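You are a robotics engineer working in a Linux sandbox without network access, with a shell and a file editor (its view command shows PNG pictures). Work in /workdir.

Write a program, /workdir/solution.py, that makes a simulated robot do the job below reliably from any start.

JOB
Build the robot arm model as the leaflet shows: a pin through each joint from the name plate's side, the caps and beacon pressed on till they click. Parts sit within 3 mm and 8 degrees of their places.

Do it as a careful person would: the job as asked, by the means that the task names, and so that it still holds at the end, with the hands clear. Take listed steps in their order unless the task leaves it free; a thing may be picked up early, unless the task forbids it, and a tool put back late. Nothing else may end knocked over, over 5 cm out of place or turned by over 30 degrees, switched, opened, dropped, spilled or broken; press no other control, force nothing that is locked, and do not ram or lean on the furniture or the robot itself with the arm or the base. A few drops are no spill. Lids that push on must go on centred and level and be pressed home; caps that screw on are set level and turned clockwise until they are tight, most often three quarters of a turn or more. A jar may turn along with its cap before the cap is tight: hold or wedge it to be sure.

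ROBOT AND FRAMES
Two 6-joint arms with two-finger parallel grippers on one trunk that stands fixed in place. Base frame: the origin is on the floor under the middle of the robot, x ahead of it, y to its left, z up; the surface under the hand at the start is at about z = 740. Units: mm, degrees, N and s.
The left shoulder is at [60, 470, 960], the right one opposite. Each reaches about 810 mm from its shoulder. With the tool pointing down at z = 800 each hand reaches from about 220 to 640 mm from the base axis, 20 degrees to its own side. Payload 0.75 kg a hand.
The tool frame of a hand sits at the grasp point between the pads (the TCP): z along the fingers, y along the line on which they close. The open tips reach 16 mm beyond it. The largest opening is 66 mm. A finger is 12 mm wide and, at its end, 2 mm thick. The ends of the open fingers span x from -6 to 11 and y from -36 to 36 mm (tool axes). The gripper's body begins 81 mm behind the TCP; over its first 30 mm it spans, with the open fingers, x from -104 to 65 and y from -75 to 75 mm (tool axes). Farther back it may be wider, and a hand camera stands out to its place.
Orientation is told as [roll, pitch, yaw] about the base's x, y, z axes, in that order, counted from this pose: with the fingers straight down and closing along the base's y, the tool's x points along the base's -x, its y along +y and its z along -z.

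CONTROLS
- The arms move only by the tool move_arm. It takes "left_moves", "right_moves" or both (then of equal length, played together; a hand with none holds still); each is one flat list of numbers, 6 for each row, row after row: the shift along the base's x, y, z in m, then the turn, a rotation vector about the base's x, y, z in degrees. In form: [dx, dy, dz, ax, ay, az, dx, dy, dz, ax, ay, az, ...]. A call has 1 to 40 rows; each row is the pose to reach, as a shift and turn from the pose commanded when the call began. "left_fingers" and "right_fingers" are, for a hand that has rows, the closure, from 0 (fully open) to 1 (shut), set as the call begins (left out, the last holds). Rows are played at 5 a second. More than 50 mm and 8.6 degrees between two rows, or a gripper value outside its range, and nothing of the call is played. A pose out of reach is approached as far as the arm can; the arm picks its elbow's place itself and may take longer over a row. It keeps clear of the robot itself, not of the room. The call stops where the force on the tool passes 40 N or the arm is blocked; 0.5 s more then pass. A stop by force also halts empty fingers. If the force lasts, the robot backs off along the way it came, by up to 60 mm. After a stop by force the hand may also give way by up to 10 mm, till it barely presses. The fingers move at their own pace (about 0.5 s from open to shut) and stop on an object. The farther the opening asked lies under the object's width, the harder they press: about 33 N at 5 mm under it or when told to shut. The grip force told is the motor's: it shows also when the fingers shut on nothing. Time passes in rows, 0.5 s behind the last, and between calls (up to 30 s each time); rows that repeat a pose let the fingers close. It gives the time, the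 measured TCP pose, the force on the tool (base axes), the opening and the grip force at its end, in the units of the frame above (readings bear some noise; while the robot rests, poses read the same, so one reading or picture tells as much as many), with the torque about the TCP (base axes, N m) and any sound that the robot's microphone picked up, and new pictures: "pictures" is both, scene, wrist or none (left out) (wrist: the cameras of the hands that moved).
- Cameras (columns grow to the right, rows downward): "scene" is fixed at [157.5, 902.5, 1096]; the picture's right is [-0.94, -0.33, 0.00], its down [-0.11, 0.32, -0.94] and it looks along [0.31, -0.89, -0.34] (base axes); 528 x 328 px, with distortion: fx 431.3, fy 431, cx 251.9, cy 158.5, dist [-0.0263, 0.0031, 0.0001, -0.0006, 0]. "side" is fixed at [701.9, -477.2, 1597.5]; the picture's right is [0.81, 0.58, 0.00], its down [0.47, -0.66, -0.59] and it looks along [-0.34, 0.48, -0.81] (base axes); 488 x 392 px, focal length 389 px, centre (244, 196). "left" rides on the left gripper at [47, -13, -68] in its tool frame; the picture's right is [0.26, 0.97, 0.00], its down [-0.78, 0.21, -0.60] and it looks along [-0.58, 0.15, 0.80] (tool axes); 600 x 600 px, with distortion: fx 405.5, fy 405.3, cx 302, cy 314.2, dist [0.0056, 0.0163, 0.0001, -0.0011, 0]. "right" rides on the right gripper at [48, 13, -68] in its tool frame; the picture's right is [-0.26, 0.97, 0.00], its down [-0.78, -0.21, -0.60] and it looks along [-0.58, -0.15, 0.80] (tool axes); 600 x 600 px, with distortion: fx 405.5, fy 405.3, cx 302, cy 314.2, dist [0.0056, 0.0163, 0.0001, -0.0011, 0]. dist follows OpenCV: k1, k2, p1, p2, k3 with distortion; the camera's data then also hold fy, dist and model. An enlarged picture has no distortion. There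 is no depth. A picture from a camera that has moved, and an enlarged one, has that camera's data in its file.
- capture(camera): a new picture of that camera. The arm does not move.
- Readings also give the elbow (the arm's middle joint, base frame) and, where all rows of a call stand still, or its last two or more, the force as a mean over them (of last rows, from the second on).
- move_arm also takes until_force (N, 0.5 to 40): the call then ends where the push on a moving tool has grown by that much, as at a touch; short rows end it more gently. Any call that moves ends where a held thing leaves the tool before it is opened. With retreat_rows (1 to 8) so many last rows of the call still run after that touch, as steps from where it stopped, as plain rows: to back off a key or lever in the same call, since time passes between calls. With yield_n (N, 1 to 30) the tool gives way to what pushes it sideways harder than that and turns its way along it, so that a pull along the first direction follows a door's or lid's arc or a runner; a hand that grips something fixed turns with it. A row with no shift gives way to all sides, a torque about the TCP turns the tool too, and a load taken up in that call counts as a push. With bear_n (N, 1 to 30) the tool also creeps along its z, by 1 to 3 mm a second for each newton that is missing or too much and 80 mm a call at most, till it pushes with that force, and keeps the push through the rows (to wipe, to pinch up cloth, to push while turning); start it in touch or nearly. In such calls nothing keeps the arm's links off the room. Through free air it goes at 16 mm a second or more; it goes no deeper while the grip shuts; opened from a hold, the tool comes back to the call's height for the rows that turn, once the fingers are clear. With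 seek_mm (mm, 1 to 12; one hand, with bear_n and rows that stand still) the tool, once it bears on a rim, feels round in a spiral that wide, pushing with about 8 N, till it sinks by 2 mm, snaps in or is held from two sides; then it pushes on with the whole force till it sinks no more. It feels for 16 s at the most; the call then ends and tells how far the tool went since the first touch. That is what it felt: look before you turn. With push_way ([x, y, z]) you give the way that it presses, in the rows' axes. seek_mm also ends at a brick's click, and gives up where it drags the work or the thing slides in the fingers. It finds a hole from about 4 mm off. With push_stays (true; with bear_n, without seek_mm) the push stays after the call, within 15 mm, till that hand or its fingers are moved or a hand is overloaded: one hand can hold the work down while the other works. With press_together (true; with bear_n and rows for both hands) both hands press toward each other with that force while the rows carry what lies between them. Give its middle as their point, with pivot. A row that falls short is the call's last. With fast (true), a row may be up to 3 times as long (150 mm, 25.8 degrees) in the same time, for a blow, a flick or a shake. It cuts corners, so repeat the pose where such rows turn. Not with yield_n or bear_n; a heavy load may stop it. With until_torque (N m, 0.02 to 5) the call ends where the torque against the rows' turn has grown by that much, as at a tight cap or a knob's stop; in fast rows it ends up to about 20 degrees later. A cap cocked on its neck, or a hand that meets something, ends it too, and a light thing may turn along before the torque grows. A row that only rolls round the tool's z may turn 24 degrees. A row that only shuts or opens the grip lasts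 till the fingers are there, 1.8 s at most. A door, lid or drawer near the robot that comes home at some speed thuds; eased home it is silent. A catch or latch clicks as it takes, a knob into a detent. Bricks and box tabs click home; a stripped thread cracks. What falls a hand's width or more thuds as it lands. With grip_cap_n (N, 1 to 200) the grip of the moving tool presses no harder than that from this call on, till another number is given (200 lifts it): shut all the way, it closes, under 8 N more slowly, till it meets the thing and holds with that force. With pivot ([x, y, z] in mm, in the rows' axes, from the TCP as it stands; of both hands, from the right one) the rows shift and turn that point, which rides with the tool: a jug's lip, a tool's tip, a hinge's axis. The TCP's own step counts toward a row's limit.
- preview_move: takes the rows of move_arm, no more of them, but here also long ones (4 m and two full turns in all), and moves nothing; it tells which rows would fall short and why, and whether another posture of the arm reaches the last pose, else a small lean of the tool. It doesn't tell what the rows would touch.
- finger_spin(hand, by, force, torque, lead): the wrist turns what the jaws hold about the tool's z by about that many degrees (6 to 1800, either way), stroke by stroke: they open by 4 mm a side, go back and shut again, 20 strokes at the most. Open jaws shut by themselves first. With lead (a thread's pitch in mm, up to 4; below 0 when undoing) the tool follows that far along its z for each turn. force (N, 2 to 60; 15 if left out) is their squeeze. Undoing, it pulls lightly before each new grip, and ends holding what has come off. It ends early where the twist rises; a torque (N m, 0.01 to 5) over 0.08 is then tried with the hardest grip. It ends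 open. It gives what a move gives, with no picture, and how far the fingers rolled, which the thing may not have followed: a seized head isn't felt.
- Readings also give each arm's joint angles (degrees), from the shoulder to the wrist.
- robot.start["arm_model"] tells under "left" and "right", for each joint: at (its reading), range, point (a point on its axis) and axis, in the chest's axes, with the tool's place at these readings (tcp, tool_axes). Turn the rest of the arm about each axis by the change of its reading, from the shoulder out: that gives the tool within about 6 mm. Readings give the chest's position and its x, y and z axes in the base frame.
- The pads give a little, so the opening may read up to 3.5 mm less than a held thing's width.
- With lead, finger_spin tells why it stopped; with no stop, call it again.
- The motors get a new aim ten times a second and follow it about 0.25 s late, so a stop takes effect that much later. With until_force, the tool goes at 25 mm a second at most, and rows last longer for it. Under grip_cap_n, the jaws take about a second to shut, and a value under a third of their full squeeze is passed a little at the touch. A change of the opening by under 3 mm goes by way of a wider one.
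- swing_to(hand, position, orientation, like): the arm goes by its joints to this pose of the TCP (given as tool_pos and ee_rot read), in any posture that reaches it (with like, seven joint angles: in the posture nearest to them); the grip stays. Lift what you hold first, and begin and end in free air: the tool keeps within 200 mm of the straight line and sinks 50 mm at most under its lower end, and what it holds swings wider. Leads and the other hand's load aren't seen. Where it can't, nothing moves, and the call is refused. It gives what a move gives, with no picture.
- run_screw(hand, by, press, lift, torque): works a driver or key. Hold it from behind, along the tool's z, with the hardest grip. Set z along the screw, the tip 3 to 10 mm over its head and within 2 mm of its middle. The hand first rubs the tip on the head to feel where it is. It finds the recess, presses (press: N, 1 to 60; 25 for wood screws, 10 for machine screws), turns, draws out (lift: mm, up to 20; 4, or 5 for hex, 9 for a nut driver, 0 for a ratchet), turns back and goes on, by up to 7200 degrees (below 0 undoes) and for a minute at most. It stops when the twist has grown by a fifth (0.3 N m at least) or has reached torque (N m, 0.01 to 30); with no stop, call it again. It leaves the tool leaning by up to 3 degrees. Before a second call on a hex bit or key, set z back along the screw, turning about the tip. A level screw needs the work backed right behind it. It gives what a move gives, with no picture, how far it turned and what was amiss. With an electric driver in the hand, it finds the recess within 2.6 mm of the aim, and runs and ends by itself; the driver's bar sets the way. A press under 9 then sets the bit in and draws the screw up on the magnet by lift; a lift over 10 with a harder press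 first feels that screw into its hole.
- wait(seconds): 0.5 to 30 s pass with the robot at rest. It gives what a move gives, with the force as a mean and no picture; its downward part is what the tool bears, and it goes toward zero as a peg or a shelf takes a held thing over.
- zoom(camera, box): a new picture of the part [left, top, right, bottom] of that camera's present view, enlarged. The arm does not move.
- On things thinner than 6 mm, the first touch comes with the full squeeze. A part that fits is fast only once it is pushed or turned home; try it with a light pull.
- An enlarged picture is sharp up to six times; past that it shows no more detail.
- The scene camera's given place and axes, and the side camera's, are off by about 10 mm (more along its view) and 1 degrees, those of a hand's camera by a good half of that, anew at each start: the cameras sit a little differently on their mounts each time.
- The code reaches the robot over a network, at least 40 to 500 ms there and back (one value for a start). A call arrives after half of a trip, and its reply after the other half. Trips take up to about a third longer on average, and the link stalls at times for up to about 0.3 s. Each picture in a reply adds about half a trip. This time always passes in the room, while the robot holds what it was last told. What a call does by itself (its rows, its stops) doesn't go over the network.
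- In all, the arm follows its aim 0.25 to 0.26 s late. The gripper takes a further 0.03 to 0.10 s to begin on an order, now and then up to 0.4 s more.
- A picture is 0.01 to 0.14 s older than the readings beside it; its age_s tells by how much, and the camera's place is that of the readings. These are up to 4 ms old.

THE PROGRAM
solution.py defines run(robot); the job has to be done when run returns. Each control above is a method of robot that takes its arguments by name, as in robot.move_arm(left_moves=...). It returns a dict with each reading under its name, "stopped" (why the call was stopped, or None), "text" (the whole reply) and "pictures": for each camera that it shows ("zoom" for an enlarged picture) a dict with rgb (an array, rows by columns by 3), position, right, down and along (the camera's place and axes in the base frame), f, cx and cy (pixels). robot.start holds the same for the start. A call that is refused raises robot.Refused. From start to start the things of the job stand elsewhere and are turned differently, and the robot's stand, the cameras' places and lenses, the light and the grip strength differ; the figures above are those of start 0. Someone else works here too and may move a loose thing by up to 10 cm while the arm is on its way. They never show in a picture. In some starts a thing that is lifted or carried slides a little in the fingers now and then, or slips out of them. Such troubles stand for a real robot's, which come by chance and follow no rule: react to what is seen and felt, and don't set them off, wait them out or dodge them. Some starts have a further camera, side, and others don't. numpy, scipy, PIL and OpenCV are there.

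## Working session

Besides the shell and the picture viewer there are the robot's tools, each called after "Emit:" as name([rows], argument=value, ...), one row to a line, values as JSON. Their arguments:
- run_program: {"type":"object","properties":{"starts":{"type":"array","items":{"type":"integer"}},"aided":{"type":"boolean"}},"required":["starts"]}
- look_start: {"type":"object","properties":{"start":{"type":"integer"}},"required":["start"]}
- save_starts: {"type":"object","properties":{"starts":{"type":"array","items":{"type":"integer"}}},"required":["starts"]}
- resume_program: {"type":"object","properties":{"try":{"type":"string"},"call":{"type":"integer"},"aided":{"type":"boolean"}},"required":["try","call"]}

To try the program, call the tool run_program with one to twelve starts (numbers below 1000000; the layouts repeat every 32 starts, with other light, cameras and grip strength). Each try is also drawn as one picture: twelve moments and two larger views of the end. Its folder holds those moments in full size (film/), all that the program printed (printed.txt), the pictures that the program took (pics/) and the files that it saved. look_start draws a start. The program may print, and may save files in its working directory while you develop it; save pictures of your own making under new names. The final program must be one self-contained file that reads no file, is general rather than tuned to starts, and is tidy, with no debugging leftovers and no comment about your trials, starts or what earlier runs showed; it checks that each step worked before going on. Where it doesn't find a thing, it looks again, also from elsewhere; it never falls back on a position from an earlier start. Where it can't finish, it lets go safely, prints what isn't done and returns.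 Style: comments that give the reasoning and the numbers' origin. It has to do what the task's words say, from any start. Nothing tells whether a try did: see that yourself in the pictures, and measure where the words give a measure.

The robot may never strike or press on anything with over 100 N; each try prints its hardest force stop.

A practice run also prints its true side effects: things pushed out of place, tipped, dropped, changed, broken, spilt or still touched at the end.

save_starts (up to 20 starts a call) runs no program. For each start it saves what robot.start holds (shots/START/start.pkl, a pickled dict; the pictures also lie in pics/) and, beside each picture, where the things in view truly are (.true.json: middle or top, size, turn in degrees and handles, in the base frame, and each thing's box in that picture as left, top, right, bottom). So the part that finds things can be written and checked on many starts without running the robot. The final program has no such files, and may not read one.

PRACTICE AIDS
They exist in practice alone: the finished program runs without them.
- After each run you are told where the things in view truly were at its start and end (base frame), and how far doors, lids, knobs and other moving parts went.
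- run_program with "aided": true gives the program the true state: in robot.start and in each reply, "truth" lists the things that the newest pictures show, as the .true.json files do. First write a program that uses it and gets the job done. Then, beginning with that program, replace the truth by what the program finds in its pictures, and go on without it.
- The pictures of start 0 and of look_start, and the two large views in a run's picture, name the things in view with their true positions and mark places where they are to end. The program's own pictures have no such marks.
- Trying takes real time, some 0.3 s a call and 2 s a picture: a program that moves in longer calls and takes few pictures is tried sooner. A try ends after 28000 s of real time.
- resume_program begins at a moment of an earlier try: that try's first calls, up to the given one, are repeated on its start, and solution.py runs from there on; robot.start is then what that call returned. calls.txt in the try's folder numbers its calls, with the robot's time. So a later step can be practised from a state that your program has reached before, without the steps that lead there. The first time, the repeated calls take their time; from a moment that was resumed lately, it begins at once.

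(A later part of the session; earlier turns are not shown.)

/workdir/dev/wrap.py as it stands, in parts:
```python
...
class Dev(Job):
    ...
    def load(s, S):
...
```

```bash
cd /workdir; tail -n +281 src/e_plan.py; cat dev/wrap.py dev/s1.py dev/h.py dev/go dev/sm
```

```text
        wanted = [(400, 0), (520, 0), (300, 170), (300, -170), (430, 330), (430, -330)]
        spots = {tuple(grid[norm(grid[:, :2] - spot).argmin()]) for spot in wanted if len(grid)}
        yaws = range(0, 360, 360 if thing.round else 20)
        return [Station(moved(thing.lying(rot(Z, yaw) @ rest, spot), above * Z))
                for spot in spots for rest in rests or thing.rests[:thing.steady] for yaw in yaws]

    def reach_costs(self, thing, stations, options):
        """The tool's poses in a thing's frame, by twin and grasp, and their costs by station, arm, twin and grasp."""
        own = thing.twins[:, None] @ np.array([g.tool for g in options])
        lowest = np.vstack([BODY_BALLS, np.c_[np.vstack(fingers_at(OPEN / 2)), np.zeros(16)]])
        cost = np.full((len(stations), 2) + own.shape[:2], np.inf, np.float32)
        # A hand should see the point where its part meets the mate; its camera takes in 36 degrees to each side.
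        tips = [np.linalg.inv(own @ arm.design_mount) @ np.r_[thing.tip - 10 * Z, 1] for arm in self.arms]
        blind = [np.clip(np.degrees(np.arctan2(np.abs(p[..., :2]).max(-1), p[..., 2])) - 30, 0, 20) / 4 for p in tips]
        for s, station in enumerate(stations):
            tools = station.pose @ own
            clear = (tools[..., 2, :3] @ lowest[:, :3].T - lowest[:, 3]).min(-1) + tools[..., 2, 3] > TABLE - 1
            for a, arm in enumerate(self.arms):
                cost[s, a][clear] = self.effort(arm, tools[clear], station.away) + bool(station.mate) * blind[a][clear]
        return own, cost + np.array([g.cost / 2 for g in options], np.float32)

    def carry(self, thing, options, ends, stops=(), lift=50):
        """The best series of carries that takes a thing to one of the ends, laying it down at stops where need be.

        Reach is worked out for all grasps at all stations; room is checked only for those that the best series uses.
        """
        if not options:
            return [], np.inf
        stations = [Station(thing.pose, lift * Z), *stops, *ends]
        own, cost = self.reach_costs(thing, stations, options)
        checked = set()
        if thing.parent in self.arms:
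            cost[0] = np.inf
            cost[0, self.arms.index(thing.parent), 0, 0], checked = 0, {(0, 0, 0)}
        least, first_end = cost.min(2), 1 + len(stops)
        for _ in range(1500):
            # What it costs to finish from each station, with no carry more, with one, with two and with three.
            left = [np.where(np.arange(len(stations)) >= first_end, 0, np.inf).astype(np.float32)]
            for _ in range(3 if stops else 1):
                holding = (least + left[-1][:, None, None]).min(0)
                left.append(np.minimum(left[0], (least + holding).min((1, 2)) + 3))
            if np.isinf(left[-1][0]):
                break
            legs, s, sound = [], 0, True
            while s < first_end:
                total = least[s] + least + left[-2 - len(legs)][:, None, None]
                total[0] = np.inf
                after, a, g = np.unravel_index(total.argmin(), total.shape)
                tools = []
                for k in (s, after):
                    twin = cost[k, a, :, g].argmin()
                    tools.append(stations[k].pose @ own[twin, g])
                    if (k, twin, g) not in checked:
                        checked.add((k, twin, g))
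                        cost[k, :, twin, g] += self.tightness(thing, tools[-1], options[g], stations[k].away)
                        least[k], sound = cost[k].min(1), False
                legs.append(Leg(self.arms[a], options[g], *tools, stations[after]))
                s = after
            if sound:
                return legs, left[-1][0] - 3
        return [], np.inf

    def grips(self, thing, station, arm, options=None):
        """The ways in which an arm can hold a thing at a station, easiest first: (cost, grasp, the tool's pose)."""
        options, most = (grasps(thing), 10) if options is None else (options, np.inf)
        own, cost = self.reach_costs(thing, [station], options)
        tools, cost, found = station.pose @ own, cost[0, self.arms.index(arm)], set()
        for twin, g in sorted(map(tuple, np.argwhere(cost < most)), key=cost.item):
            if g not in found and (tight := self.tightness(thing, tools[twin, g], options[g], station.away)) < np.inf:
                found.add(g)
                yield cost[twin, g] + tight, options[g], tools[twin, g]

    def pickings(self, thing, count, options=None):
        """So many of the grasps by which each arm can pick a thing up."""
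        return [grip[1] for arm in self.arms for grip in itertools.islice(self.grips(thing, Station(thing.pose), arm, options), count)]

    def meeting(self, thing, tools):
        """A pose in free air in which both arms hold a thing at ease, given each one's tool in the thing's frame."""
        poses = np.tile(np.eye(4), (3000, 1, 1))
        poses[:, :3, :3] = Rotation.random(len(poses), RANDOM).as_matrix()
        poses[:, :3, 3] = RANDOM.uniform((300, -150, 930), (580, 150, 1130), (len(poses), 3))
        costs, joints = 0, {}
        for arm, tool in tools.items():
            both = poses[:, None] @ np.array([tool, tool @ shift(z=-STAND_OFF)])
            joints[arm], awkward = arm.joints_for(both)
            costs = costs + awkward.sum(1) + both[:, 0, :3, 2] @ (0, 2 * arm.side, 1)   # each from its own side, and from above
        for k in np.argsort(costs)[:80]:
            balls = np.vstack([carried(poses[k], skin(thing)), *(np.vstack(self.arm_balls(arm, joints[arm][k], OPEN)) for arm in tools)])
            if costs[k] < 4 and self.room(balls, self.others(thing), 50) > 45:
                return poses[k]

    def hand_over(self, thing):
        """The best way to bring a part to its seat by passing it from hand to hand, which also turns it any way."""
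        best, seat = ([], np.inf), self.seat(thing)
        for giver, taker in (self.arms, self.arms[::-1]):
            firsts = [(0, *choice_of_grasps(thing), giver.tool)] if giver.held else [] if taker.held else self.grips(thing, Station(thing.pose), giver)
            firsts = [(*grip, inv(thing.pose) @ grip[2]) for grip in firsts]
            lasts = [(*grip, twin @ grip[1].tool) for grip in (self.grips(thing, seat, taker) if firsts else ())
                     for twin in thing.twins[::3 if thing.round else 1]]
            if not lasts:
                continue
            # Pairs whose hands and fingertips are far apart are the likeliest to keep clear of each other.
            hands, tips = (cdist(*([apply(grip[3], z * Z) for grip in side] for side in (firsts, lasts))) for z in (-100, 10))
            costs = np.add.outer(*([grip[0] for grip in side] for side in (firsts, lasts))) + 4 * np.exp(-tips / 20) + (140 / hands.clip(1)) ** 4
            for i, j in zip(*np.unravel_index(np.argsort(costs, None)[:2500], costs.shape)):
                (_, first, picked, given), (_, last, seated, taken), cost = firsts[i], lasts[j], costs[i, j] + 3
                if cost > best[1] - 0.5:
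                    break
                balls = np.vstack(last.coming(inv(given) @ taken)[::2])
                room = (hand_shape(first.width, first.opening).distance(balls[:, :3], 45) - balls[:, 3]).min()
                cost += max(12 - room, 0) ** 2 / 16
                if room > 3 and cost < best[1] - 0.5 and (T := self.meeting(thing, {giver: given, taker: taken})) is not None:
                    best = [Leg(giver, first, picked, T @ given), Leg(taker, last, T @ taken, seated, seat)], cost
        return best

    def seat(self, thing):
        short = HUNG * (thing in self.kit.pins + self.kit.caps)
        return Station(thing.seat @ shift(z=short), thing.seat[:3, 2] * (thing.depth + min(20, 4 + thing.depth + 3 * short)), thing.mate)

    def way_to_seat(self, thing):
        """Straight if that is easy, else by way of the table or of the other hand."""
        ways = [self.carry(thing, choice_of_grasps(thing), [self.seat(thing)])]
        if ways[0][1] > (14 if thing.parent else 8):   # what comes from a tray would roll or topple on the table
            legs, cost = self.carry(thing, choice_of_grasps(thing), [self.seat(thing)], self.free_stations(thing))
            ways.append((legs, cost + 6 * bool(thing.parent)))
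            if ways[1][1] > 8:
                ways.append(self.hand_over(thing))
        self.cost = [round(float(w[1]), 1) for w in ways]#DEV
        return min(ways, key=lambda way: way[1])[0]

    def way_aside(self, thing):
        stations = self.free_stations(thing, APART) or self.free_stations(thing)
        return self.carry(thing, grasps(thing), stations)[0] or self.carry(thing, self.pickings(thing, 40, rough_grasps(thing)), stations)[0]

    def walled_in(self, part):
        """The later parts that lie so near the model that no hand will get at them when their turn has come."""
        parts, found = self.kit.parts, []
        before = [(t.parent, t.local) for t in parts]
        for t in parts:
            if t.known and not t.parent and t is not part and norm(t.middle - self.kit.base.middle) < 220:
                found += [] if self.pickings(t, 1) else [t]
            t.parent, t.local = t.mate, t.seat
        for t, state in zip(parts, before):
            t.parent, t.local = state
        return found

    def stroke(self, thing):
        """How fingertips can bear on top of a part and draw it nearer over free table; best by one end, which turns it too."""
        tips, choices = np.vstack(fingers_at(6)), []
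        for twin, (point, *_) in itertools.product(thing.twins[:2], thing.holds):
            above = apply(thing.pose @ twin, point) + np.arange(45, 0, -0.5)[:, None] * Z
            for top in above[thing.shape.distance(apply(inv(thing.pose), above)) <= 0][:1]:
                for arm, lean, roll in itertools.product(self.arms, range(20, 55, 8), (0, -50, 50)):
                    outward = rot(Z, heading(top - arm.shoulder))
                    R = outward @ rot(Y, 180 - lean) @ rot(Z, roll)
                    tool = pose(R, top + 3 * Z - R @ tips[tips @ R[2] < (tips @ R[2]).min() + 0.1].mean(0))
                    for aside in range(-60, 61, 30) if arm.joints_for(tool)[1] < np.inf else ():
                        way = rot(Z, aside) @ outward @ (-50 * X)
                        cost = self.effort(arm, tool, way) + (abs(aside) + abs(roll)) / 50 - norm((top - thing.middle)[:2]) / 20
                        choices.append((cost, way, Leg(arm, Grasp(inv(thing.pose) @ tool, 6 - SPARE), tool)))
        for cost, way, leg in sorted(choices, key=lambda c: c[0]):
            swept = carried([moved(thing.pose, share * way + 3 * Z) for share in (0.3, 0.6, 1)], skin(thing))
            if min(self.room(swept, self.others(thing)).min(), self.room(leg.grasp.coming(leg.first), [thing]).min()) > 1 \
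                    and cost + self.tightness(thing, leg.first, leg.grasp, way) < np.inf:
                return leg, way
        raise Trouble(f"no hand gets at the {thing.name}")

    def loose_parts(self, near):
        """The other parts that lie within a finger's breadth or two of this one, nearest first."""
        far = {t: cdist(*(carried(part.pose, skin(part))[:, :2] for part in (t, near))).min() for t in self.others(near) if t.mate and not t.parent}
        return sorted((t for t in far if far[t] < 28), key=far.get)

    def lying_on(self, thing):
        """The parts that would be lifted along with this one."""
        lifted = carried([moved(thing.pose, up * Z) for up in range(6, 50, 4)], skin(thing))
        return [t for t in self.loose_parts(thing) if t.middle[2] > thing.middle[2] and self.room(lifted, [t]).min() < 0.5]

    def poke(self, thing, arms):
        """A pose in which a hand's fingertips stand against the top of a round thing."""
        options = pokes(thing.shape.high[2])
        tools = thing.pose @ thing.twins[:, None] @ np.array([g.tool for g in options])
        choices = []
        for arm in arms:
            joints, awkward = arm.joints_for(tools[:, :, None] @ np.array([shift(z=-6), shift(z=-STAND_OFF)]))
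            # The camera sees most from above the fingers.
            costs = awkward.sum(2) + [g.cost for g in options] + tools[..., 2, 2] - tools[..., 2, 0]
            choices += [(costs[k, g], joints[k, g], Leg(arm, options[g], tools[k, g])) for k, g in np.argwhere(costs < np.inf)]
        for _, joints, leg in sorted(choices, key=lambda c: c[0]):
            if self.arm_room(leg.arm, joints, leg.grasp.opening, 35).min() > 2.5:
                return leg
        raise Trouble(f"no hand gets behind the {thing.name}")

    def base_way(self):
        """Poses through which to slide the base to near its best place, and the loose parts that lie in that way.

        The way has two corners and an end, each (x, y, heading); it is improved by random trial on a map of the table.
        """
        base, things = self.kit.base, self.others(self.kit.base)
        x, y = np.mgrid[0:900:CELL, -600:600:CELL]
        fixed, loose = x - 195, np.zeros(x.shape, int)   # the distance from what has to stay; a bit for each loose part
        for k, thing in enumerate(things):
            free = np.ones(x.shape, np.uint8)
            for solid in thing.shape.solids:
                cv2.fillConvexPoly(free, cv2.convexHull(np.round((apply(thing.pose, solid)[:, 1::-1] + (600, 0)) / CELL).astype(np.int32)), 0)
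            far = cv2.distanceTransform(free, cv2.DIST_L2, 5) * CELL
            if thing.mate and not thing.parent:
                loose |= (far < 16) << k
            else:
                fixed = np.minimum(fixed, far)
        centre = base.shape.middle * (1, 1, 0)
        rim = (base.shape.edge[base.shape.edge[:, 2] < 0.1] - centre)[::4] @ (1, 1j, 0)
        start = np.r_[base.middle[:2], heading(base.pose[:, 0])]

        def filled(ways):
            corners = np.concatenate([np.broadcast_to(start, ways[:, :1].shape), ways], 1)
            return np.linspace(corners[:, :-1], corners[:, 1:], 21, axis=2)[:, :, 1:].reshape(len(ways), -1, 3)

        def judged(ways):
            path = filled(ways)
            swept = (path[..., :1] + 1j * (path[..., 1:2] + 600) + rim * np.exp(1j * np.radians(path[..., 2:]))) / CELL
            cells = np.clip(swept.real.round().astype(int), 0, len(x) - 1), np.clip(swept.imag.round().astype(int), 0, x.shape[1] - 1)
            room, hit = fixed[cells].min(2), np.bitwise_or.reduce(loose[cells], (1, 2))[:, None] >> np.arange(len(things)) & 1
            off = ways[:, -1] - self.work_place
            off[:, 2] = (off[:, 2] + 180) % 360 - 180
            # The hands that set the name plate and the beacon need this much room between the model and the robot's platform.
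            plate, plate_end, beacon = ways[:, -1, 0] + np.outer((62 - 174j, -8 - 174j, -77 - 32j), np.exp(1j * np.radians(ways[:, -1, 2]))).real
            cramped = np.maximum.reduce([182 - plate, 182 - plate_end, 342 - beacon]).clip(0)
            place = ((off / WORK_LEEWAY) ** 2).sum(1) + (cramped / 3) ** 2 + np.exp(-room[:, -1] / 15) * 4
            way = norm(np.diff(path, axis=1) * (1, 1, 1.5)).sum(1) / 400 + ((10 - room).clip(0) ** 2 * 10 + np.exp(-room / 15) * 3).mean(1)
            return place + way + 1.5 * hit.sum(1), hit

        ways = np.array([np.linspace(start, self.work_place + (0, 0, turn), 4)[1:] for turn in (0, 360)])
        for spread in np.geomspace(70, 2, 24):
            tried = ways[RANDOM.integers(len(ways), size=300)] + RANDOM.normal(0, spread, (300, 3, 3)) * (RANDOM.random((300, 3, 3)) < 0.5)
            ways = np.vstack([ways, tried])
            ways = ways[np.argsort(judged(ways)[0])[:30]]
        path = np.array([pose(rot(Z, yaw), (px, py, TABLE)) @ shift(*-centre) for px, py, yaw in filled(ways[:1])[0]])
        return path, list(itertools.compress(things, judged(ways[:1])[1][0]))

    def drag(self, path):
        """The grip by which a hand takes the base farthest along a path, and through how many of its poses."""
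        base = self.kit.base
        moves, choices, best = np.array([base.pose, *path]) @ inv(base.pose), [], (np.inf,)
        for handle in (t for t in (base, self.kit.shoulder, self.kit.cube) if base in t.chain):
            for arm, twin, grasp in itertools.product(self.arms, handle.twins[:2], grasps(handle)):
                tools = moves @ handle.pose @ twin @ grasp.tool
                effort = np.maximum.accumulate(self.effort(arm, tools, 0 * Z)) + grasp.cost + 6 * (handle is self.kit.cube)
                choices.append((effort[1:] - 12 * np.arange(1, len(moves)) / len(path), handle, arm, grasp, tools))
        for costs, handle, arm, grasp, tools in sorted(choices, key=lambda c: c[0].min()):
            if costs.min() < best[0] and costs.min() + (tight := self.tightness(handle, tools[0], grasp, 0 * Z)) < best[0]:
                clear = np.minimum.accumulate(self.room(carried(tools[1:], BODY_BALLS), self.others(base)) > 8)
                costs = np.where(clear, costs + tight, np.inf)
                best = min(best, (costs.min(), handle, Leg(arm, grasp, tools[0]), costs.argmin() + 1), key=lambda b: b[0])
        if np.isinf(best[0]):
            raise Trouble("no hand can slide the base")
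        return best[1:]
import pickle, time, os, traceback

np.set_printoptions(precision=1, suppress=True, linewidth=200)
class Proxy:
    def __init__(s, robot, n=0): s.r, s.n, s.t, s.truth, s.start, s.Refused, s.log = robot, n, 0, None, robot.start, robot.Refused, open('replies.txt', 'w')
    def __getattr__(s, name):
        f = getattr(s.r, name)
        def call(**k):
            s.n += 1
            r = f(**k); s.t = r.get('t') or s.t; s.truth = r.get('truth') or s.truth; s.reply = r
            print(s.n, name, {a: (b if np.isscalar(b) else len(b) // 6) for a, b in k.items()}, ' | '.join(l for l in r['text'].split('\n') if not l.startswith(('chest', 'left_elbow', 'right_elbow', 'truth')))[:1100] if name != 'zoom' else r['text'][:200].replace('\n',' ') * ('heard' in r['text'] or s.n % 200 == 28), file=s.log, flush=True)
            return r
        return call
ARMF = 'mount offsets usual white aim way trim opening way_out'.split()
class Dev(Job):
    def __init__(s, robot):
        s.px = Proxy(robot); s.out = open('log.txt', 'w'); os.makedirs('ov', exist_ok=True); os.makedirs('ck', exist_ok=True)
        if RESUME:
            S = pickle.load(open(RESUME, 'rb')); s.px.start = {**robot.start, 'pictures': S['shots']}
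        Job.__init__(s, s.px)
        if RESUME: s.load(S); s.px.n = S['n']
        send = s.rig.send; s.sends = open('sends.pkl', 'wb')
        def logged(arm, commands, width=None, free=True, **k):
            b, tr, a0 = arm.reading, arm.trim, arm.aim; r = send(arm, commands, width, free, **k)
            pickle.dump(dict(n=s.px.n, arm=arm.name, aim0=a0, cmds=np.array(commands), before=b, after=arm.reading, way=arm.way, trim=tr, free=free, held=arm.held and arm.held.name, offsets=arm.offsets, by=traceback.extract_stack()[-3].name + '/' + traceback.extract_stack()[-2].name), s.sends); s.sends.flush()
            return r
        s.rig.send = logged
    def say(s, *w): print(f'{s.px.n} {s.px.t:.0f}s', *[round(x, 1) if isinstance(x, (float, np.floating)) else x for x in w], file=s.out, flush=True)
    def state(s):
        A = s.rig.arms
        return dict(n=s.px.n, P=s.belief.P.copy(), things={t.name: (t.parent and t.parent.name, t.local) for t in s.kit.things + [a.jaws for a in A]},
                    arms={a.name: ({f: getattr(a, f) for f in ARMF}, a.held and a.held.name, s.belief.posture[a], a in s.parked, a.reading, a.width) for a in A},
                    shots={k: {**v, 'rgb': None} for k, v in s.px.start['pictures'].items()}, extra={k: [t.name for t in getattr(s, k)] for k in ('doubtful', 'unclicked')}, placed=s.base_placed, path=s.planner.base_path, rests={t.name: t.rests for t in s.kit.parts}, rng=RANDOM.bit_generator.state)
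    def load(s, S):
        N = {t.name: t for t in s.kit.things + list(s.rig.arms) + [a.jaws for a in s.rig.arms]}; s.belief.P = S['P'].astype(float)
        for n, (p, l) in S['things'].items(): N[n].parent, N[n].local = N.get(p), l
        for n, (f, h, q, pk, rd, w) in S['arms'].items():
            a = N[n]; a.__dict__.update(f); a.held = N.get(h); s.belief.posture[a] = q
            if pk: s.parked.add(a)
        for n, v in S.get('rests', {}).items(): N[n].rests = v
        for k, v in S['extra'].items(): setattr(s, k, {N[n] for n in v})
        s.base_placed, s.planner.base_path, RANDOM.bit_generator.state = S['placed'], S['path'], S['rng']
    def step(s, part, shaken):
        s.save(part.name + ' shaken' * shaken); s.shakes = getattr(s, 'shakes', 0) + shaken
        if s.shakes > MAXSHAKE or s.px.n > MAXCALL or os.path.exists('/workdir/STOP'): raise RuntimeError('dev stop')
    def save(s, tag):
        pickle.dump(s.state(), open(f'ck/{s.px.n}.pkl', 'wb')); s.say('CHECKPOINT', tag, f'cpu {time.process_time():.0f}')
    def picture(s, arm, round_about=None):
        S = s.state(); p = Job.picture(s, arm, round_about); shot = s.px.reply['pictures']['zoom']
        S['P'] = S['P'].astype(np.float32); S.update(arm=arm.name, shot={**shot, 'rgb': None}, truth=s.px.truth)
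        pickle.dump(S, open(f'ov/{s.px.n}.pkl', 'wb'))
        return p
    def study(s, p, *wanted):
        r = Job.study(s, p, *wanted); p, sc = s.last; arm = p.arm
        s.say('   look', arm.name[0], ' '.join(f"{'*' * (t in wanted)}{''.join(w[:3] for w in t.name.split())}:{v and round(v * 100)}" for t, v in sc.items() if v is not None or t in wanted))
        s.draw(p, sc)
        while s.belief.strays: s.say('stray', *s.belief.strays.pop(0))
        return r
    def draw(s, p, things):
        im = p.rgb.copy()
        for t in things:
            if t.known and s.belief.share_shown(p, t) > 0:
                T = p.expects(t)
                u, v = np.round(p.edges(t, T, s.belief.in_the_way(p, t, T), 400)[1]).astype(int).T
                im[v, u] = im[v + 1, u] = im[v, u + 1] = (255, 0, 255)
        cv2.imwrite(f'ov/{s.px.n}.jpg', im[..., ::-1], [1, 92])
def run(robot):
    job = Dev(robot)
    try: script(job)
    except Exception:
        job.say(traceback.format_exc()[-1500:]); print(traceback.format_exc()[-80:])
    job.save('end')
RESUME = None; MAXSHAKE = 12; MAXCALL = 2200
def script(job):
    if not RESUME: job.take_stock()
    job.build(); job.stand_clear(); job.say('DONE')
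import sys,pickle,glob,time,json
sys.path.insert(0,'/workdir/src')
import importlib
globals().update(vars(importlib.import_module(sorted(glob.glob('/workdir/src/*.py'))[-1].split('/')[-1][:-3])))
np.set_printoptions(precision=2,suppress=True,linewidth=200)
def sheet(ims,out='/workdir/pics/l1.png',cols=3,size=None):
    if size: ims=[cv2.resize(i,(size,size),interpolation=cv2.INTER_AREA) for i in ims]
    ims=ims+[ims[0]*0]*(-len(ims)%cols);cv2.imwrite(out,np.vstack([np.hstack(ims[i:i+cols]) for i in range(0,len(ims),cols)])[...,::-1])
def overlay(B,p,things):
    im=p.rgb.copy()
    for t in things:
        if t.known and B.share_shown(p,t)>0:
            T=p.expects(t)
            for u,v in np.round(p.edges(t,T,B.in_the_way(p,t,T),400)[1]).astype(int): im[v,u]=(255,0,255)
    return im
def survey_data(run):
    L=pickle.load(open(run+'/log.pkl','rb'));arms={n:Arm(n) for n in('left','right')};P=[];truth={}
    for e in L:
        a=arms[e['arm']];a.reading=e['reading'];a.width=e['width'];P.append(Picture(a,{**e['shot'],'rgb':cv2.imdecode(e['shot']['rgb'],1)}))
        for t in e['truth'] or []: truth[t['name'],tuple(t['centre'])]=t
    return list(arms.values()),P,list(truth.values())
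RUNS=sorted(glob.glob('/workdir/runs/01[89]_*'))
class Off:
    """offline state at a picture of a dev run"""
    def __init__(s,run):
        s.run=glob.glob(f'/workdir/runs/{run}*')[0];s.kit=Kit();s.arms=[Arm('left'),Arm('right')]
        for a in s.arms: a.reading=np.array([0,0,90,0,60,0.])
        s.B=Belief(s.kit,s.arms);s.pl=Planner(s.kit,s.arms)
        s.ns=sorted(int(f.split('/')[-1][:-4]) for f in glob.glob(s.run+'/ov/*.pkl'))
        s.files=dict(zip(s.ns[::-1],sorted(glob.glob(s.run+'/pics/*_zoom.png'),key=lambda f:-int(f.split('/')[-1].split('_')[0]))))
        s.N={t.name:t for t in s.kit.things+s.arms+[a.jaws for a in s.arms]}
    def load(s,n,kind='ov'):
        S=s.S=pickle.load(open(f'{s.run}/{kind}/{n}.pkl','rb'));N=s.N;s.B.P=S['P'].astype(float)
        for k,(p,l) in S['things'].items(): N[k].parent,N[k].local=N.get(p),l
        for k,(f,h,q,pk,rd,w) in S['arms'].items(): a=N[k];a.__dict__.update(f);a.held=N.get(h);s.B.posture[a]=q;a.reading=rd;a.width=w
        if kind=='ov':
            p=Picture(N[S['arm']],{**S['shot'],'rgb':cv2.imread(s.files[n])[...,::-1].copy()});p.arm.reading=p.reading;s.blank(p);return p
    def blank(s,p): p.blank_hands(s.arms[p.arm is s.arms[0]])
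def sends(run):
    L=[]
    for r in sorted(glob.glob(f'/workdir/runs/{run}*/sends.pkl')):
        f=open(r,'rb')
        while True:
            try: L.append({**pickle.load(f),'run':r.split('/')[-2]})
            except EOFError: break
    return L
I=lambda v:(np.asarray(v)*100).round().astype(int)
#!/bin/bash
# go run n maxshake : build for resuming ; go - 0 maxshake : from scratch
cd /workdir
if [ "$1" = "-" ]; then R=None; else R="\"$(ls -d /workdir/runs/$1* | head -1)/ck/$2.pkl\""; fi
sed -i "s#^RESUME.*#RESUME = $R; MAXSHAKE = ${3:-0}; MAXCALL = ${4:-1600}#" dev/s1.py; head -1 dev/s1.py; python dev/build.py dev/wrap.py dev/s1.py
python dev/lint.py
#!/bin/bash
# sm run : one block of setbacks per start
for d in $(ls -dv /workdir/runs/$1*); do echo "== ${d##*/} $(grep CHECKPOINT $d/log.txt | tail -2 | head -1 | cut -c1-60) $(grep -c DONE $d/log.txt)"; grep -E "TROUBLE|UNSEAT|Error|STUCK| aside|Trouble:" $d/log.txt | sed -E 's/ [0-9]+s / /; s/TROUBLE (the )?//' | cut -c1-70 | head -${2:-14} | tr '\n' ';'; echo; done
```

```bash
cd /workdir; grep -n -m3 -E "STUCK" runs/043_start111/log.txt; n=$(grep -n "plan forearm" runs/043_start111/log.txt | head -3); echo "$n"; grep zoom runs/043_start111/replies.txt | awk 'length>40' | head -2 | cut -c1-300; awk '/plan forearm/{f=1} f' runs/043_start111/log.txt | cut -c1-150 | head -70
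```

```text
251:364 841s STUCK
214:307 701s plan forearm [] []
219:313 720s plan forearm [] []
228:329 760s plan forearm [inf, 10.9, 5.8] [('left', 19, 23, 45), ('right', 26.8, 48, 19)]
28 zoom {'camera': 'right', 'box': 0} 1.01 times; it has an f, cx and cy of its own
228 zoom {'camera': 'right', 'box': 0} 1.01 times; it has an f, cx and cy of its own
307 701s plan forearm [] []
307 701s locate forearm
310 712s    look l for:83
313 720s    look r for:74
313 720s CHECKPOINT forearm cpu 76
313 720s plan forearm [] []
313 720s aside forearm left 12
316 732s    look l *for:85
318 736s    look l *for:87
320 741s grip forearm [ 0.   0.7  0.   0.2 -0.4 -0.1] 18.0
322 744s    look l *for:89
324 749s    look l *for:76
329 760s    look l *for:87
329 760s CHECKPOINT forearm cpu 80
329 760s plan forearm [inf, 10.9, 5.8] [('left', 19, 23, 45), ('right', 26.8, 48, 19)]
331 764s    look l *for:85
333 767s    look l *for:86
335 772s grip forearm [ 0.5  0.8 -0.4 -0.4 -0.1 -0.2] 18.3
338 779s    look l *for:77 mot:70
340 787s    look r *for:81 mot:60 shocap:97
342 790s    look r *for:79 innfin:62 outfin:75
344 795s grip forearm [ 0.  -0.2  0.2  0.1 -0.2  0.1] 26.2
351 815s    look r bas:74 *for:82 *upparm:72 innfin:67 mot:77
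352 815s    look l *for:83 *upparm:74 wripin:79 elbcap:81 wricap:76
352 815s at [ 0.3 -0.1 54.5] [0.3 0.7 0.6] [-3.5 -4.3 -0.9]
354 818s    look r bas:68 *for:81 *upparm:85 mot:81
355 818s    look l *for:80 *upparm:75 wripin:83 elbcap:81 wricap:76
355 818s at [ 0.1 -0.5 38.9] [0.  0.  0.2] [0.3 1.5 2.4]
357 826s    look r bas:69 *for:80 *upparm:87 grihea:71 mot:84
358 826s    look l *for:82 *upparm:79 wripin:81 elbcap:75 wricap:71
358 826s at [-1.   0.1 27.1] [ 0.  -0.1 -0.1] [ 8.7 10.1  1.5]
360 833s    look r bas:69 *for:79 *upparm:90 grihea:72 mot:84
361 833s    look l *for:82 *upparm:78
361 833s at [-1.5  0.1 12.8] [-0.1  4.5  0. ] [4.7 6.9 0. ]
363 841s    look r bas:68 *for:81 *upparm:83 grihea:74 mot:85
364 841s    look l *for:83 *upparm:78 elbcap:82
364 841s at [-2.7  0.2  9.7] [ 0.6  7.1 -0. ] [-0.2  1.   8.8]
364 841s STUCK
366 845s    look r bas:70 *for:81 *upparm:68 innfin:73 mot:14
367 845s    look l *for:83 *upparm:1 wripin:76 elbcap:81 wricap:76
367 845s at [-3.4  4.  53.9] [-1.5  3.5 -1. ] [ -7.4 -10.   -0.1]
369 849s    look r bas:66 *for:81 *upparm:41 mot:19
370 849s    look l *for:80 *upparm:1 wripin:78 elbcap:81 wricap:77
370 849s at [-0.2  0.2 39.5] [-0.  -0.1 -0.5] [ -7.7 -10.6   0.2]
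372 856s    look r bas:66 *for:80 *upparm:73 grihea:69 mot:19
373 856s    look l *for:80 *upparm:3 wripin:79 elbcap:68 wricap:72
373 856s at [-0.4 -0.3 25.5] [-0.  -0.3  0.8] [2.  2.7 1.6]
375 864s    look r bas:64 *for:80 *upparm:50 grihea:77 mot:16
376 864s    look l *for:83 *upparm:2 wripin:77
376 864s at [1.4 0.5 7.3] [-0.2 -0.6  1.7] [3.4 3.9 2.2]
378 870s    look r bas:65 *for:81 *upparm:55 grihea:75 mot:15
379 870s    look l *for:83 *upparm:2
379 870s at [0.5 0.9 3. ] [-0.2 -0.1  1.5] [ 5.4  7.2 -0.3]
381 874s    look r bas:65 *for:81 *upparm:54 grihea:73 mot:16
382 874s    look l *for:82 *upparm:2
382 874s at [0.2 1.2 0. ] [-0.1 -0.1  1.6] [5.9 8.6 0. ]
386 883s    look r bas:70 *for:10 mot:16
387 883s    look l *for:2
387 883s TROUBLE the forearm does not sit right
387 883s CHECKPOINT elbow pin shaken cpu 90
387 883s locate base
390 891s    look r for:11 sho:39 shopin:33 cub:99 shocap:35
393 900s    look l for:5 sho:35 outfin:71 shopin:27 mot:22 shocap:32
395 904s    look l *bas:63 for:6 sho:15 innfin:62 shopin:7 mot:14
398 913s    look r *bas:64 for:15 sho:32 cub:97 shocap:27
400 918s    look r *bas:71 for:10 upparm:11 sho:12 rin:72 shopin:8 mot:23
403 930s    look l *bas:47 for:3 upparm:7 sho:13 innfin:72 outfin:69 mot:11 shocap:74
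403 930s sits ring [ 0.1  0.2  0.4  0.6  0.  -0. ]
403 930s sits cube [ 0.1 -0.1 -0.1  0.1  0.5 -0.1]
403 930s sits shoulder [-0.5 -0.3 -7.3 -0.2 -6.1  3.2]
```

```bash
cd /workdir; sed -n 1,110p src/a_geom.py | grep -E "^def |\"\"\"" ; cat dev/js.py; cat dev/rep.py
```

```text
def norm(v):
def unit(v):
def rot(axis, degrees):
def rotvec(R):
def pose(R=None, p=(0, 0, 0)):
def shift(x=0.0, y=0.0, z=0.0):
def moved(T, by):
def inv(T):
def apply(T, points):
def turned_about(T, R, point):
def angle(a, b):
def turn_onto(a, b):
    """The smallest rotation that takes direction a to direction b."""
def between(A, B, share):
def gap(A, B):
    """How far two poses are apart: (mm, degrees)."""
def differ(A, B, mm, degrees):
def heading(v):
def level(T, height=0.0):
def stepped(T, step):
    """T after a step in its own axes: a shift step[:3] and a turn step[3:]."""
def own_step(A, B):
    """The step in A's own axes that takes it to B."""
def lever(T):
import glob,re,sys,collections,numpy as np
tot=collections.Counter();out=collections.defaultdict(list)
for run in sorted(sum((glob.glob(f'/workdir/runs/{r}_*') for r in sys.argv[1].split(',')),[])):
    part=None;seq=[]
    def flush(tag):
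        global seq
        if seq:
            tot[part]+=1
            if tag or (len(sys.argv)>2 and max(s[2] for s in seq[2:] or [(0,0,0)])>4.4 and part in sys.argv[2]): out[part].append(f"{run[14:17]}_{run[23:]}:{n}{tag} "+' '.join(f'{a:.0f}/{z:.0f}/{t:.0f}' for a,z,t in seq[1:][-5:]))
        seq=[]
    for l in open(run+'/log.txt'):
        w=l.split()
        if len(w)<3: continue
        if w[2]=='CHECKPOINT': flush('');part=l.split('CHECKPOINT ')[1].split(' cpu')[0].replace(' shaken','').split()[-1]
        if w[2]=='at':
            v=[float(x) for x in re.findall(r'-?\d+\.\d*',l)];seq.append((np.hypot(*v[:2]),v[2],np.hypot(*v[3:5])));n=w[0]
        if w[2]=='STUCK': flush('!')
for p in tot:
    print(p,tot[p],sum('!' in o for o in out[p]))
    if p not in('finger','beacon') or len(sys.argv)>3: print('   ',' | '.join(out[p]))
class F:
    def __init__(s,p): s.p='/workdir/'+p;s.t=open(s.p).read()
    def __enter__(s): return s
    def __call__(s,a,b):
        if s.t.count(a)!=1: print('!!!! NO UNIQUE MATCH',s.t.count(a),a[:80])
        else: s.t=s.t.replace(a,b)
    def span(s,a,b,new):
        i=s.t.index(a);j=s.t.index(b,i+1) if b else len(s.t);s.t=s.t[:i]+new+s.t[j:]
    def __exit__(s,*a): open(s.p,'w').write(s.t)
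```

```bash
cd /workdir; python dev/js.py 036,039,042,043 "shoulder,arm,forearm,head" | cut -c1-1500; python - <<'E'
import pickle,glob
s=pickle.load(open(glob.glob('/workdir/shots/*/start.pkl')[0],'rb'));print(list(s))
E
grep -E "^36[0-9] " runs/043_start111/replies.txt | grep move_arm | cut -c1-900
```

```text
ring 49 0
    
cube 48 1
    039_25:114! 0/10/0 2/4/1
shoulder 47 1
    039_28:156! 1/20/0 1/15/0
motor 47 1
    039_24:193! 2/15/1 1/18/0 3/13/6
arm 46 1
    039_28:243! 0/39/0 3/35/1
pin 152 23
    036_12:365! 1/41/0 1/28/1 1/19/1 0/4/1 6/4/1 | 036_12:380! 1/41/0 1/28/1 0/15/1 6/4/11 | 036_14:295! 1/41/0 2/30/0 1/18/0 1/7/0 5/2/2 | 036_14:313! 0/40/0 2/29/0 1/17/0 2/4/4 4/2/6 | 036_18:255! 1/42/0 2/30/0 1/18/0 0/7/0 6/2/5 | 036_18:276! 4/40/0 1/40/0 1/29/0 1/18/0 5/2/9 | 039_25:253! 1/39/0 2/27/1 1/16/1 5/3/2 | 039_29:534! 0/39/1 2/28/0 1/27/3 1/9/1 3/6/7 | 039_36:273! 1/39/0 1/27/0 1/16/1 5/2/2 | 039_36:288! 1/40/0 1/28/1 1/16/1 5/1/7 | 039_51:398! 1/40/0 2/29/0 1/18/1 8/6/0 | 042_65:274! 1/28/1 0/17/2 1/5/2 1/4/3 5/3/2 | 042_65:289! 1/40/0 1/27/1 1/16/1 5/3/2 | 042_65:307! 0/40/0 2/29/0 1/18/1 1/7/0 6/3/12 | 042_65:456! 0/40/0 1/28/1 1/16/1 1/3/1 5/2/2 | 042_65:619! 1/39/0 1/28/2 0/18/1 8/8/1 | 042_65:637! 0/42/0 1/31/1 0/21/2 1/9/2 8/7/4 | 042_68:278! 0/39/1 1/28/1 0/16/0 6/2/7 | 042_72:274! 1/39/1 1/27/1 1/16/1 5/2/9 | 042_72:292! 0/40/1 0/29/1 0/17/0 4/3/3 5/3/8 | 042_85:552! 0/40/0 1/28/0 0/19/1 0/8/1 4/2/4 | 042_87:487! 1/40/0 0/28/1 0/18/1 0/7/2 5/3/2 | 042_94:520! 1/41/0 2/29/1 0/20/2 1/6/2 6/2/1
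cap 139 6
    036_13:271! 2/26/1 0/11/0 1/6/0 | 039_30:399! 3/24/1 0/11/0 3/6/0 | 039_30:408! 1/12/0 3/6/1 | 042_65:506! 4/26/1 1/11/0 3/5/0 | 042_85:600! 4/24/0 0/12/0 2/6/1 | 043_103:568! 6/25/1 2/13/0 1/13/0 3/6/0 2/6/1
forearm 46 1
    043_111:364! 1/39/0 1/27/0 2/13/5 3/10/7
counterweight 47 5
    036_14:499! 1/16/1 5/12/6 | 036_16:470! 0/16/1 2/12/4 | 042_95:465! 1/16/1 4/12/7 | 043_103:457! 1/17/0 5/12/6 | 043_108:430! 1/17/0 4/12/7
head 50 7
    039_27:450! 1/39/1 7/31/7 | 039_27:495! 3/39/3 1/39/0 1/28/1 7/28/6 | 039_27:510! 4/35/7 2/39/0 1/28/1 9/27/6 | 039_27:525! 3/34/8 1/38/0 1/28/0 10/26/5 | 039_27:540! 4/34/8 1/39/0 2/24/2 5/24/7 | 039_27:555! 1/39/0 4/33/5 5/25/1 15/25/5 | 039_28:535! 1/41/0 1/26/0 0/16/2 3/15/10 | 042_91:487 0/25/0 1/17/2 1/16/5 2/8/4 2/0/1
finger 84 1
beacon 63 22
plate 38 0
    
['stopped', 'text', 't', 'left_tool_pos', 'left_ee_rot', 'left_contact_force', 'left_torque', 'left_width', 'left_grip_force', 'left_joint angles', 'left_elbow', 'right_tool_pos', 'right_ee_rot', 'right_contact_force', 'right_torque', 'right_width', 'right_grip_force', 'right_joint angles', 'right_elbow', 'chest position', 'chest axes', 'pictures', 'arm_model']
362 move_arm {'right_moves': 26} t: 840.7 | left_tool_pos: [276.8, 123.9, 1032.0] | left_ee_rot: [23.6, -42.1, -70.4] | left_contact_force: [-1.1, -0.5, 0.1] | left_torque: [0.01, -0.03, 0.04] | left_width: 66.1 | left_grip_force: 0.1 | left_joint angles: [68.7, -12.6, 0.0, 121.6, -41.0, 35.6, 33.9] | right_tool_pos: [391.0, 34.6, 921.4] | right_ee_rot: [0.8, -19.9, 79.0] | right_contact_force: [-0.2, 1.0, 8.8] | right_torque: [0.04, -0.09, -0.1] | right_width: 26.2 | right_grip_force: 23.0 | right_joint angles: [53.7, 41.7, 0.0, 55.0, 9.9, 65.8, -28.1] | right joints allow a turn about the tool's z of: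 [200.0, -140.0]
365 move_arm {'right_moves': 10} t: 845.0 | left_tool_pos: [276.8, 123.8, 1031.7] | left_ee_rot: [23.6, -42.1, -70.4] | left_contact_force: [0.2, 1.2, 0.3] | left_torque: [-0.02, -0.03, -0.01] | left_width: 66.1 | left_grip_force: 0.0 | left_joint angles: [68.7, -12.6, 0.0, 121.6, -41.0, 35.6, 33.9] | right_tool_pos: [389.7, 32.3, 966.5] | right_ee_rot: [1.0, -18.6, 79.1] | right_contact_force: [-7.4, -10.0, -0.1] | right_torque: [0.16, -0.06, 0.0] | right_width: 26.2 | right_grip_force: 22.3 | right_joint angles: [53.8, 41.8, 0.0, 46.0, 9.0, 76.0, -26.4] | right joints allow a turn about the tool's z of: [200.0, -140.0]
368 move_arm {'right_moves': 7} t: 848.7 | left_tool_pos: [276.7, 123.7, 1031.5] | left_ee_rot: [23.6, -42.1, -70.4] | left_contact_force: [0.2, 1.8, 0.9] | left_torque: [0.01, 0.02, 0.02] | left_width: 66.1 | left_grip_force: 0.2 | left_joint angles: [68.7, -12.5, 0.0, 121.6, -41.0, 35.6, 33.9] | right_tool_pos: [385.4, 31.9, 952.3] | right_ee_rot: [-0.4, -14.9, 80.3] | right_contact_force: [-7.7, -10.6, 0.2] | right_torque: [0.17, -0.09, 0.0] | right_width: 26.2 | right_grip_force: 23.0 | right_joint angles: [55.1, 43.9, 0.0, 44.1, 6.0, 78.4, -25.7] | right joints allow a turn about the tool's z of: [200.0, -150.0]
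```

```bash
cd /workdir; dev/mo 043_start111 4 400 355 358 361 364 354 357 360 363
```

```text
(no output)
```

View /workdir/pics/m.png

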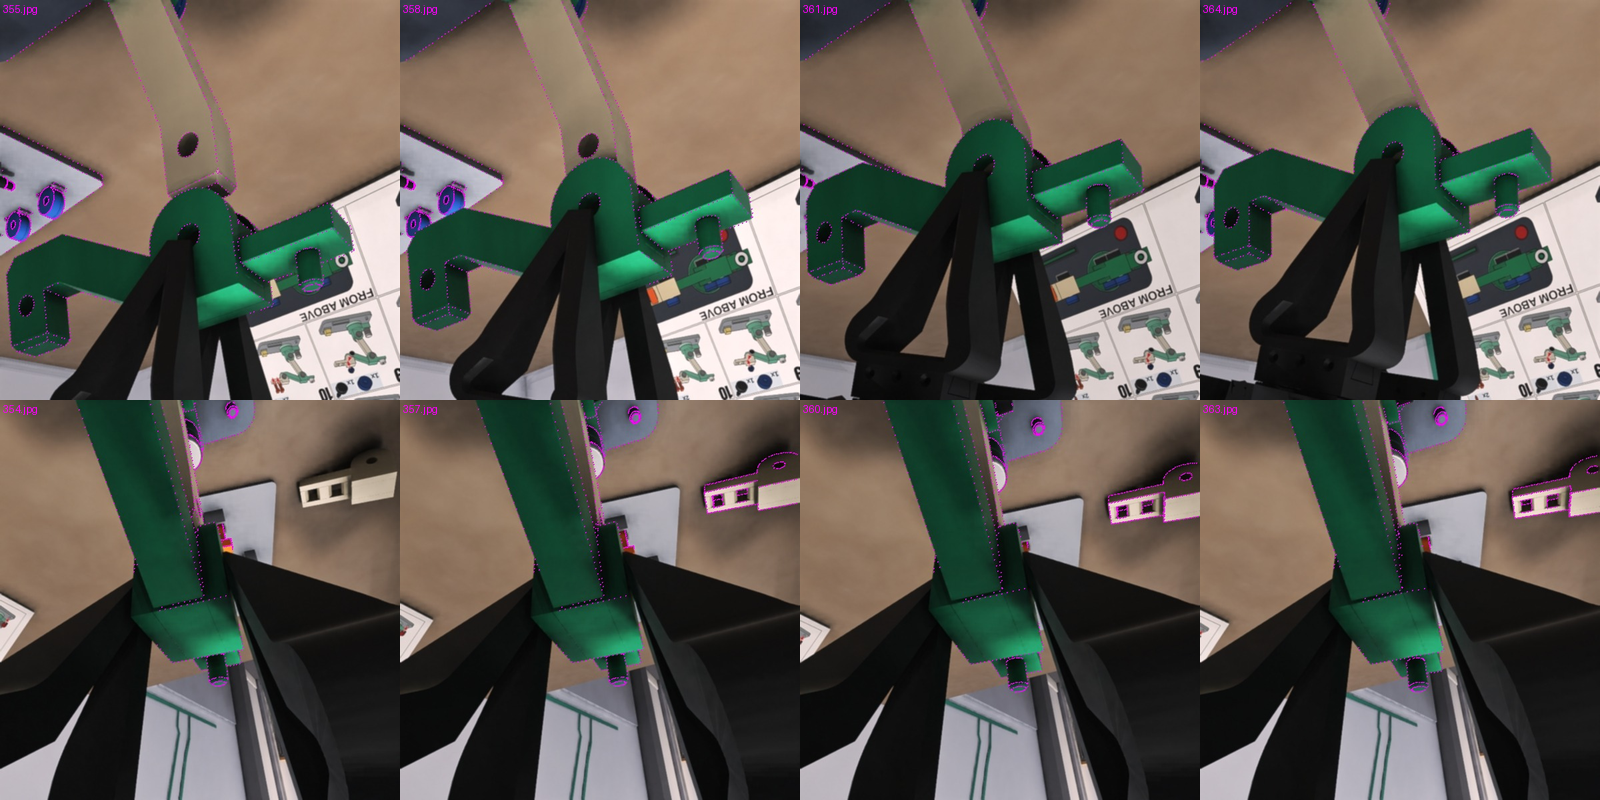

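```bash
cd /workdir; grep -E "found|TROUBLE|locate|aside|plan|base way" runs/043_start112/log.txt | cut -c1-120 | head -60; ls runs/043_start112 runs/043_start112/ov | head -40 | tr '\n' ' '; grep -h "found" runs/036_start16/log.txt | head -14
```

```text
40 76s found finger tray 63 (array([495., 232., 770.]), array([ 0., -0.,  1.]))
40 76s found pin tray 59 (array([ 454., -309.,  748.]), array([-0., -0.,  1.]))
40 76s found shoulder 77 (array([634.,  99., 769.]), array([-0.,  0.,  1.]))
40 76s found forearm 72 (array([570., 301., 765.]), array([0.2, 0.2, 0.9]))
40 76s found upper arm 73 (array([388., 400., 747.]), array([ 0.,  1., -0.]))
40 76s found gripper head 70 (array([653., -45., 753.]), array([-0.3,  0. ,  0.9]))
40 76s found ring 77 (array([695., 292., 745.]), array([-0., -0.,  1.]))
40 76s found cube 80 (array([ 628., -211.,  751.]), array([ 0., -0.,  1.]))
40 76s found beacon 79 (array([ 566., -254.,  754.]), array([ 0., -0.,  1.]))
40 76s found motor 75 (array([366., -32., 755.]), array([-0., -0.,  1.]))
40 76s found counterweight 0 False
40 76s base way [370.3 -22.1] -100.0 ['motor']
40 76s aside motor left 0.0
56 133s base way [371.3 -22.1] -100.0 []
73 169s locate base
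78 182s plan ring [2.8] [('left', 58, 30, 30)]
107 253s plan cube [1.3] [('right', 22, 15, 15)]
130 315s plan shoulder [inf, 5.6] [('left', 34, 30, 30), ('left', 26.8, 0, 0)]
141 353s TROUBLE the left arm was stopped: stopped in row 21 (left hand): the held thing left the tool; the commanded po
141 353s locate shoulder
145 362s found shoulder [324. 173. 769.] [ 0. -0.  1.]
145 362s plan shoulder [0.0] [('left', 26.8, 0, 0)]
176 432s plan motor [0.1] [('left', 24, 7, 5)]
202 493s plan upper arm [inf, inf, 5.5] [('left', 20.2, 6, 56), ('right', 22, 69, 30)]
254 620s plan shoulder pin [5.5] [('right', 22, 21, 20)]
283 703s plan shoulder cap [2.1] [('right', 22, 15, 33)]
324 812s plan forearm [inf, 3.9] [('left', 26.8, 15, 10), ('left', 26.8, 20, 10)]
339 853s plan forearm [0.3] [('left', 26.8, 19, 10)]
368 926s plan elbow pin [3.0] [('right', 22, 15, 22)]
403 1012s plan elbow cap [2.1] [('right', 22, 15, 34)]
448 1128s locate counterweight
485 1202s TROUBLE the counterweight is not to be found
485 1202s locate counterweight
523 1278s found counterweight [ 366. -114.  749.] [ 1.  -0.  -0.2]
523 1278s plan counterweight [] []
523 1278s TROUBLE no hand gets at the counterweight
523 1278s locate counterweight
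565 1379s TROUBLE the counterweight is not to be found
565 1379s plan counterweight [] []
565 1379s TROUBLE no hand gets at the counterweight
565 1379s locate counterweight
569 1403s found counterweight [368.  65. 750.] [ 1. -0.  0.]
569 1403s plan counterweight [] []
569 1403s TROUBLE no hand gets at the counterweight
569 1403s locate base
584 1469s locate counterweight
588 1481s found counterweight [675. -50. 748.] [1. 0. 0.]
588 1481s plan counterweight [] []
588 1481s aside gripper head right 12
591 1499s TROUBLE the gripper head is not where it was
592 1503s locate gripper head
597 1518s plan counterweight [] []
597 1518s locate counterweight
640 1609s found counterweight [318. -90. 750.] [ 1. -0.  0.]
640 1609s plan counterweight [] []
640 1609s TROUBLE no hand gets at the counterweight
640 1609s locate counterweight
644 1642s found counterweight [549. 317. 748.] [-0.3 -0.   0.9]
644 1642s plan counterweight [2.7] [('left', 20, 14, 4)]
647 1656s TROUBLE the counterweight is not where it was
runs/043_start112: calls.txt ck film film.png log.txt ov pics printed.txt replies.txt sends.pkl solution.py  runs/043_start112/ov: 101.jpg 101.pkl 102.jpg 102.pkl 106.jpg 106.pkl 107.jpg 107.pkl 11.pkl 110.jpg 110.pkl 112.jpg 112.pkl 118.jpg 118.pkl 119.jpg 119.pkl 121.jpg 121.pkl 122.jpg 122.pkl 124.jpg 124.pkl 125.jpg 125.pkl 129.jpg 40 58s found finger tray 65 (array([495., 231., 770.]), array([ 0., -0.,  1.]))
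40 58s found pin tray 59 (array([ 453., -309.,  748.]), array([ 0., -0.,  1.]))
40 58s found shoulder 82 (array([634., 100., 769.]), array([0., 0., 1.]))
40 58s found forearm 79 (array([570., 302., 766.]), array([0.2, 0.2, 0.9]))
40 58s found upper arm 82 (array([388., 400., 747.]), array([ 0.,  1., -0.]))
40 58s found gripper head 77 (array([654., -44., 753.]), array([-0.3,  0. ,  0.9]))
40 58s found ring 80 (array([695., 293., 745.]), array([ 0., -0.,  1.]))
40 58s found cube 78 (array([ 629., -211.,  751.]), array([-0.,  0.,  1.]))
40 58s found beacon 85 (array([ 566., -254.,  754.]), array([-0.,  0.,  1.]))
40 58s found motor 74 (array([365., -31., 755.]), array([-0.,  0.,  1.]))
40 58s found counterweight 62 (array([642., -46., 747.]), array([ 0., -0.,  1.]))
53 99s found motor [292.  24. 755.] [-0. -0.  1.]
```

```bash
cd /workdir; cat > /tmp/fs.py <<'E'
import glob,collections
out=collections.defaultdict(list)
for r in sorted(glob.glob('/workdir/runs/04[23]_*')+glob.glob('/workdir/runs/03[69]_*')):
    for l in open(r+'/log.txt'):
        if 'CHECKPOINT' in l: break
        if ' found ' in l:
            w=l.split(' (')[0].replace(' False','').split();out[' '.join(w[3:-1])].append((int(w[-1]),r[14:17]+'_'+r[23:]))
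for k,v in out.items(): print(k,sorted(v)[:6])
E
python /tmp/fs.py
```

```text
finger tray [(59, '043_98'), (60, '042_87'), (60, '043_102'), (61, '042_74'), (61, '043_103'), (61, '043_109')]
pin tray [(49, '043_98'), (54, '042_74'), (54, '042_90'), (54, '043_99'), (56, '036_12'), (56, '036_22')]
shoulder [(67, '036_15'), (68, '042_87'), (69, '036_12'), (70, '039_30'), (71, '043_103'), (71, '043_111')]
forearm [(62, '036_20'), (64, '043_99'), (65, '042_68'), (65, '042_91'), (65, '043_109'), (66, '042_87')]
upper arm [(65, '042_83'), (66, '036_14'), (66, '043_98'), (67, '043_110'), (68, '043_103'), (69, '039_35')]
gripper head [(55, '036_11'), (58, '036_18'), (58, '039_26'), (58, '042_91'), (60, '036_19'), (61, '043_96')]
ring [(70, '042_87'), (72, '036_12'), (72, '042_90'), (74, '042_94'), (75, '036_11'), (75, '036_20')]
cube [(69, '039_29'), (69, '039_30'), (70, '042_94'), (72, '043_109'), (73, '042_87'), (75, '036_15')]
beacon [(78, '039_24'), (79, '043_112'), (80, '039_28'), (81, '036_20'), (83, '039_30'), (83, '042_72')]
motor [(68, '039_24'), (70, '036_14'), (70, '042_95'), (74, '036_16'), (74, '039_31'), (75, '039_30')]
counterweight [(0, '043_112'), (62, '036_16'), (70, '043_103'), (71, '042_90'), (73, '036_12'), (74, '036_19')]
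```

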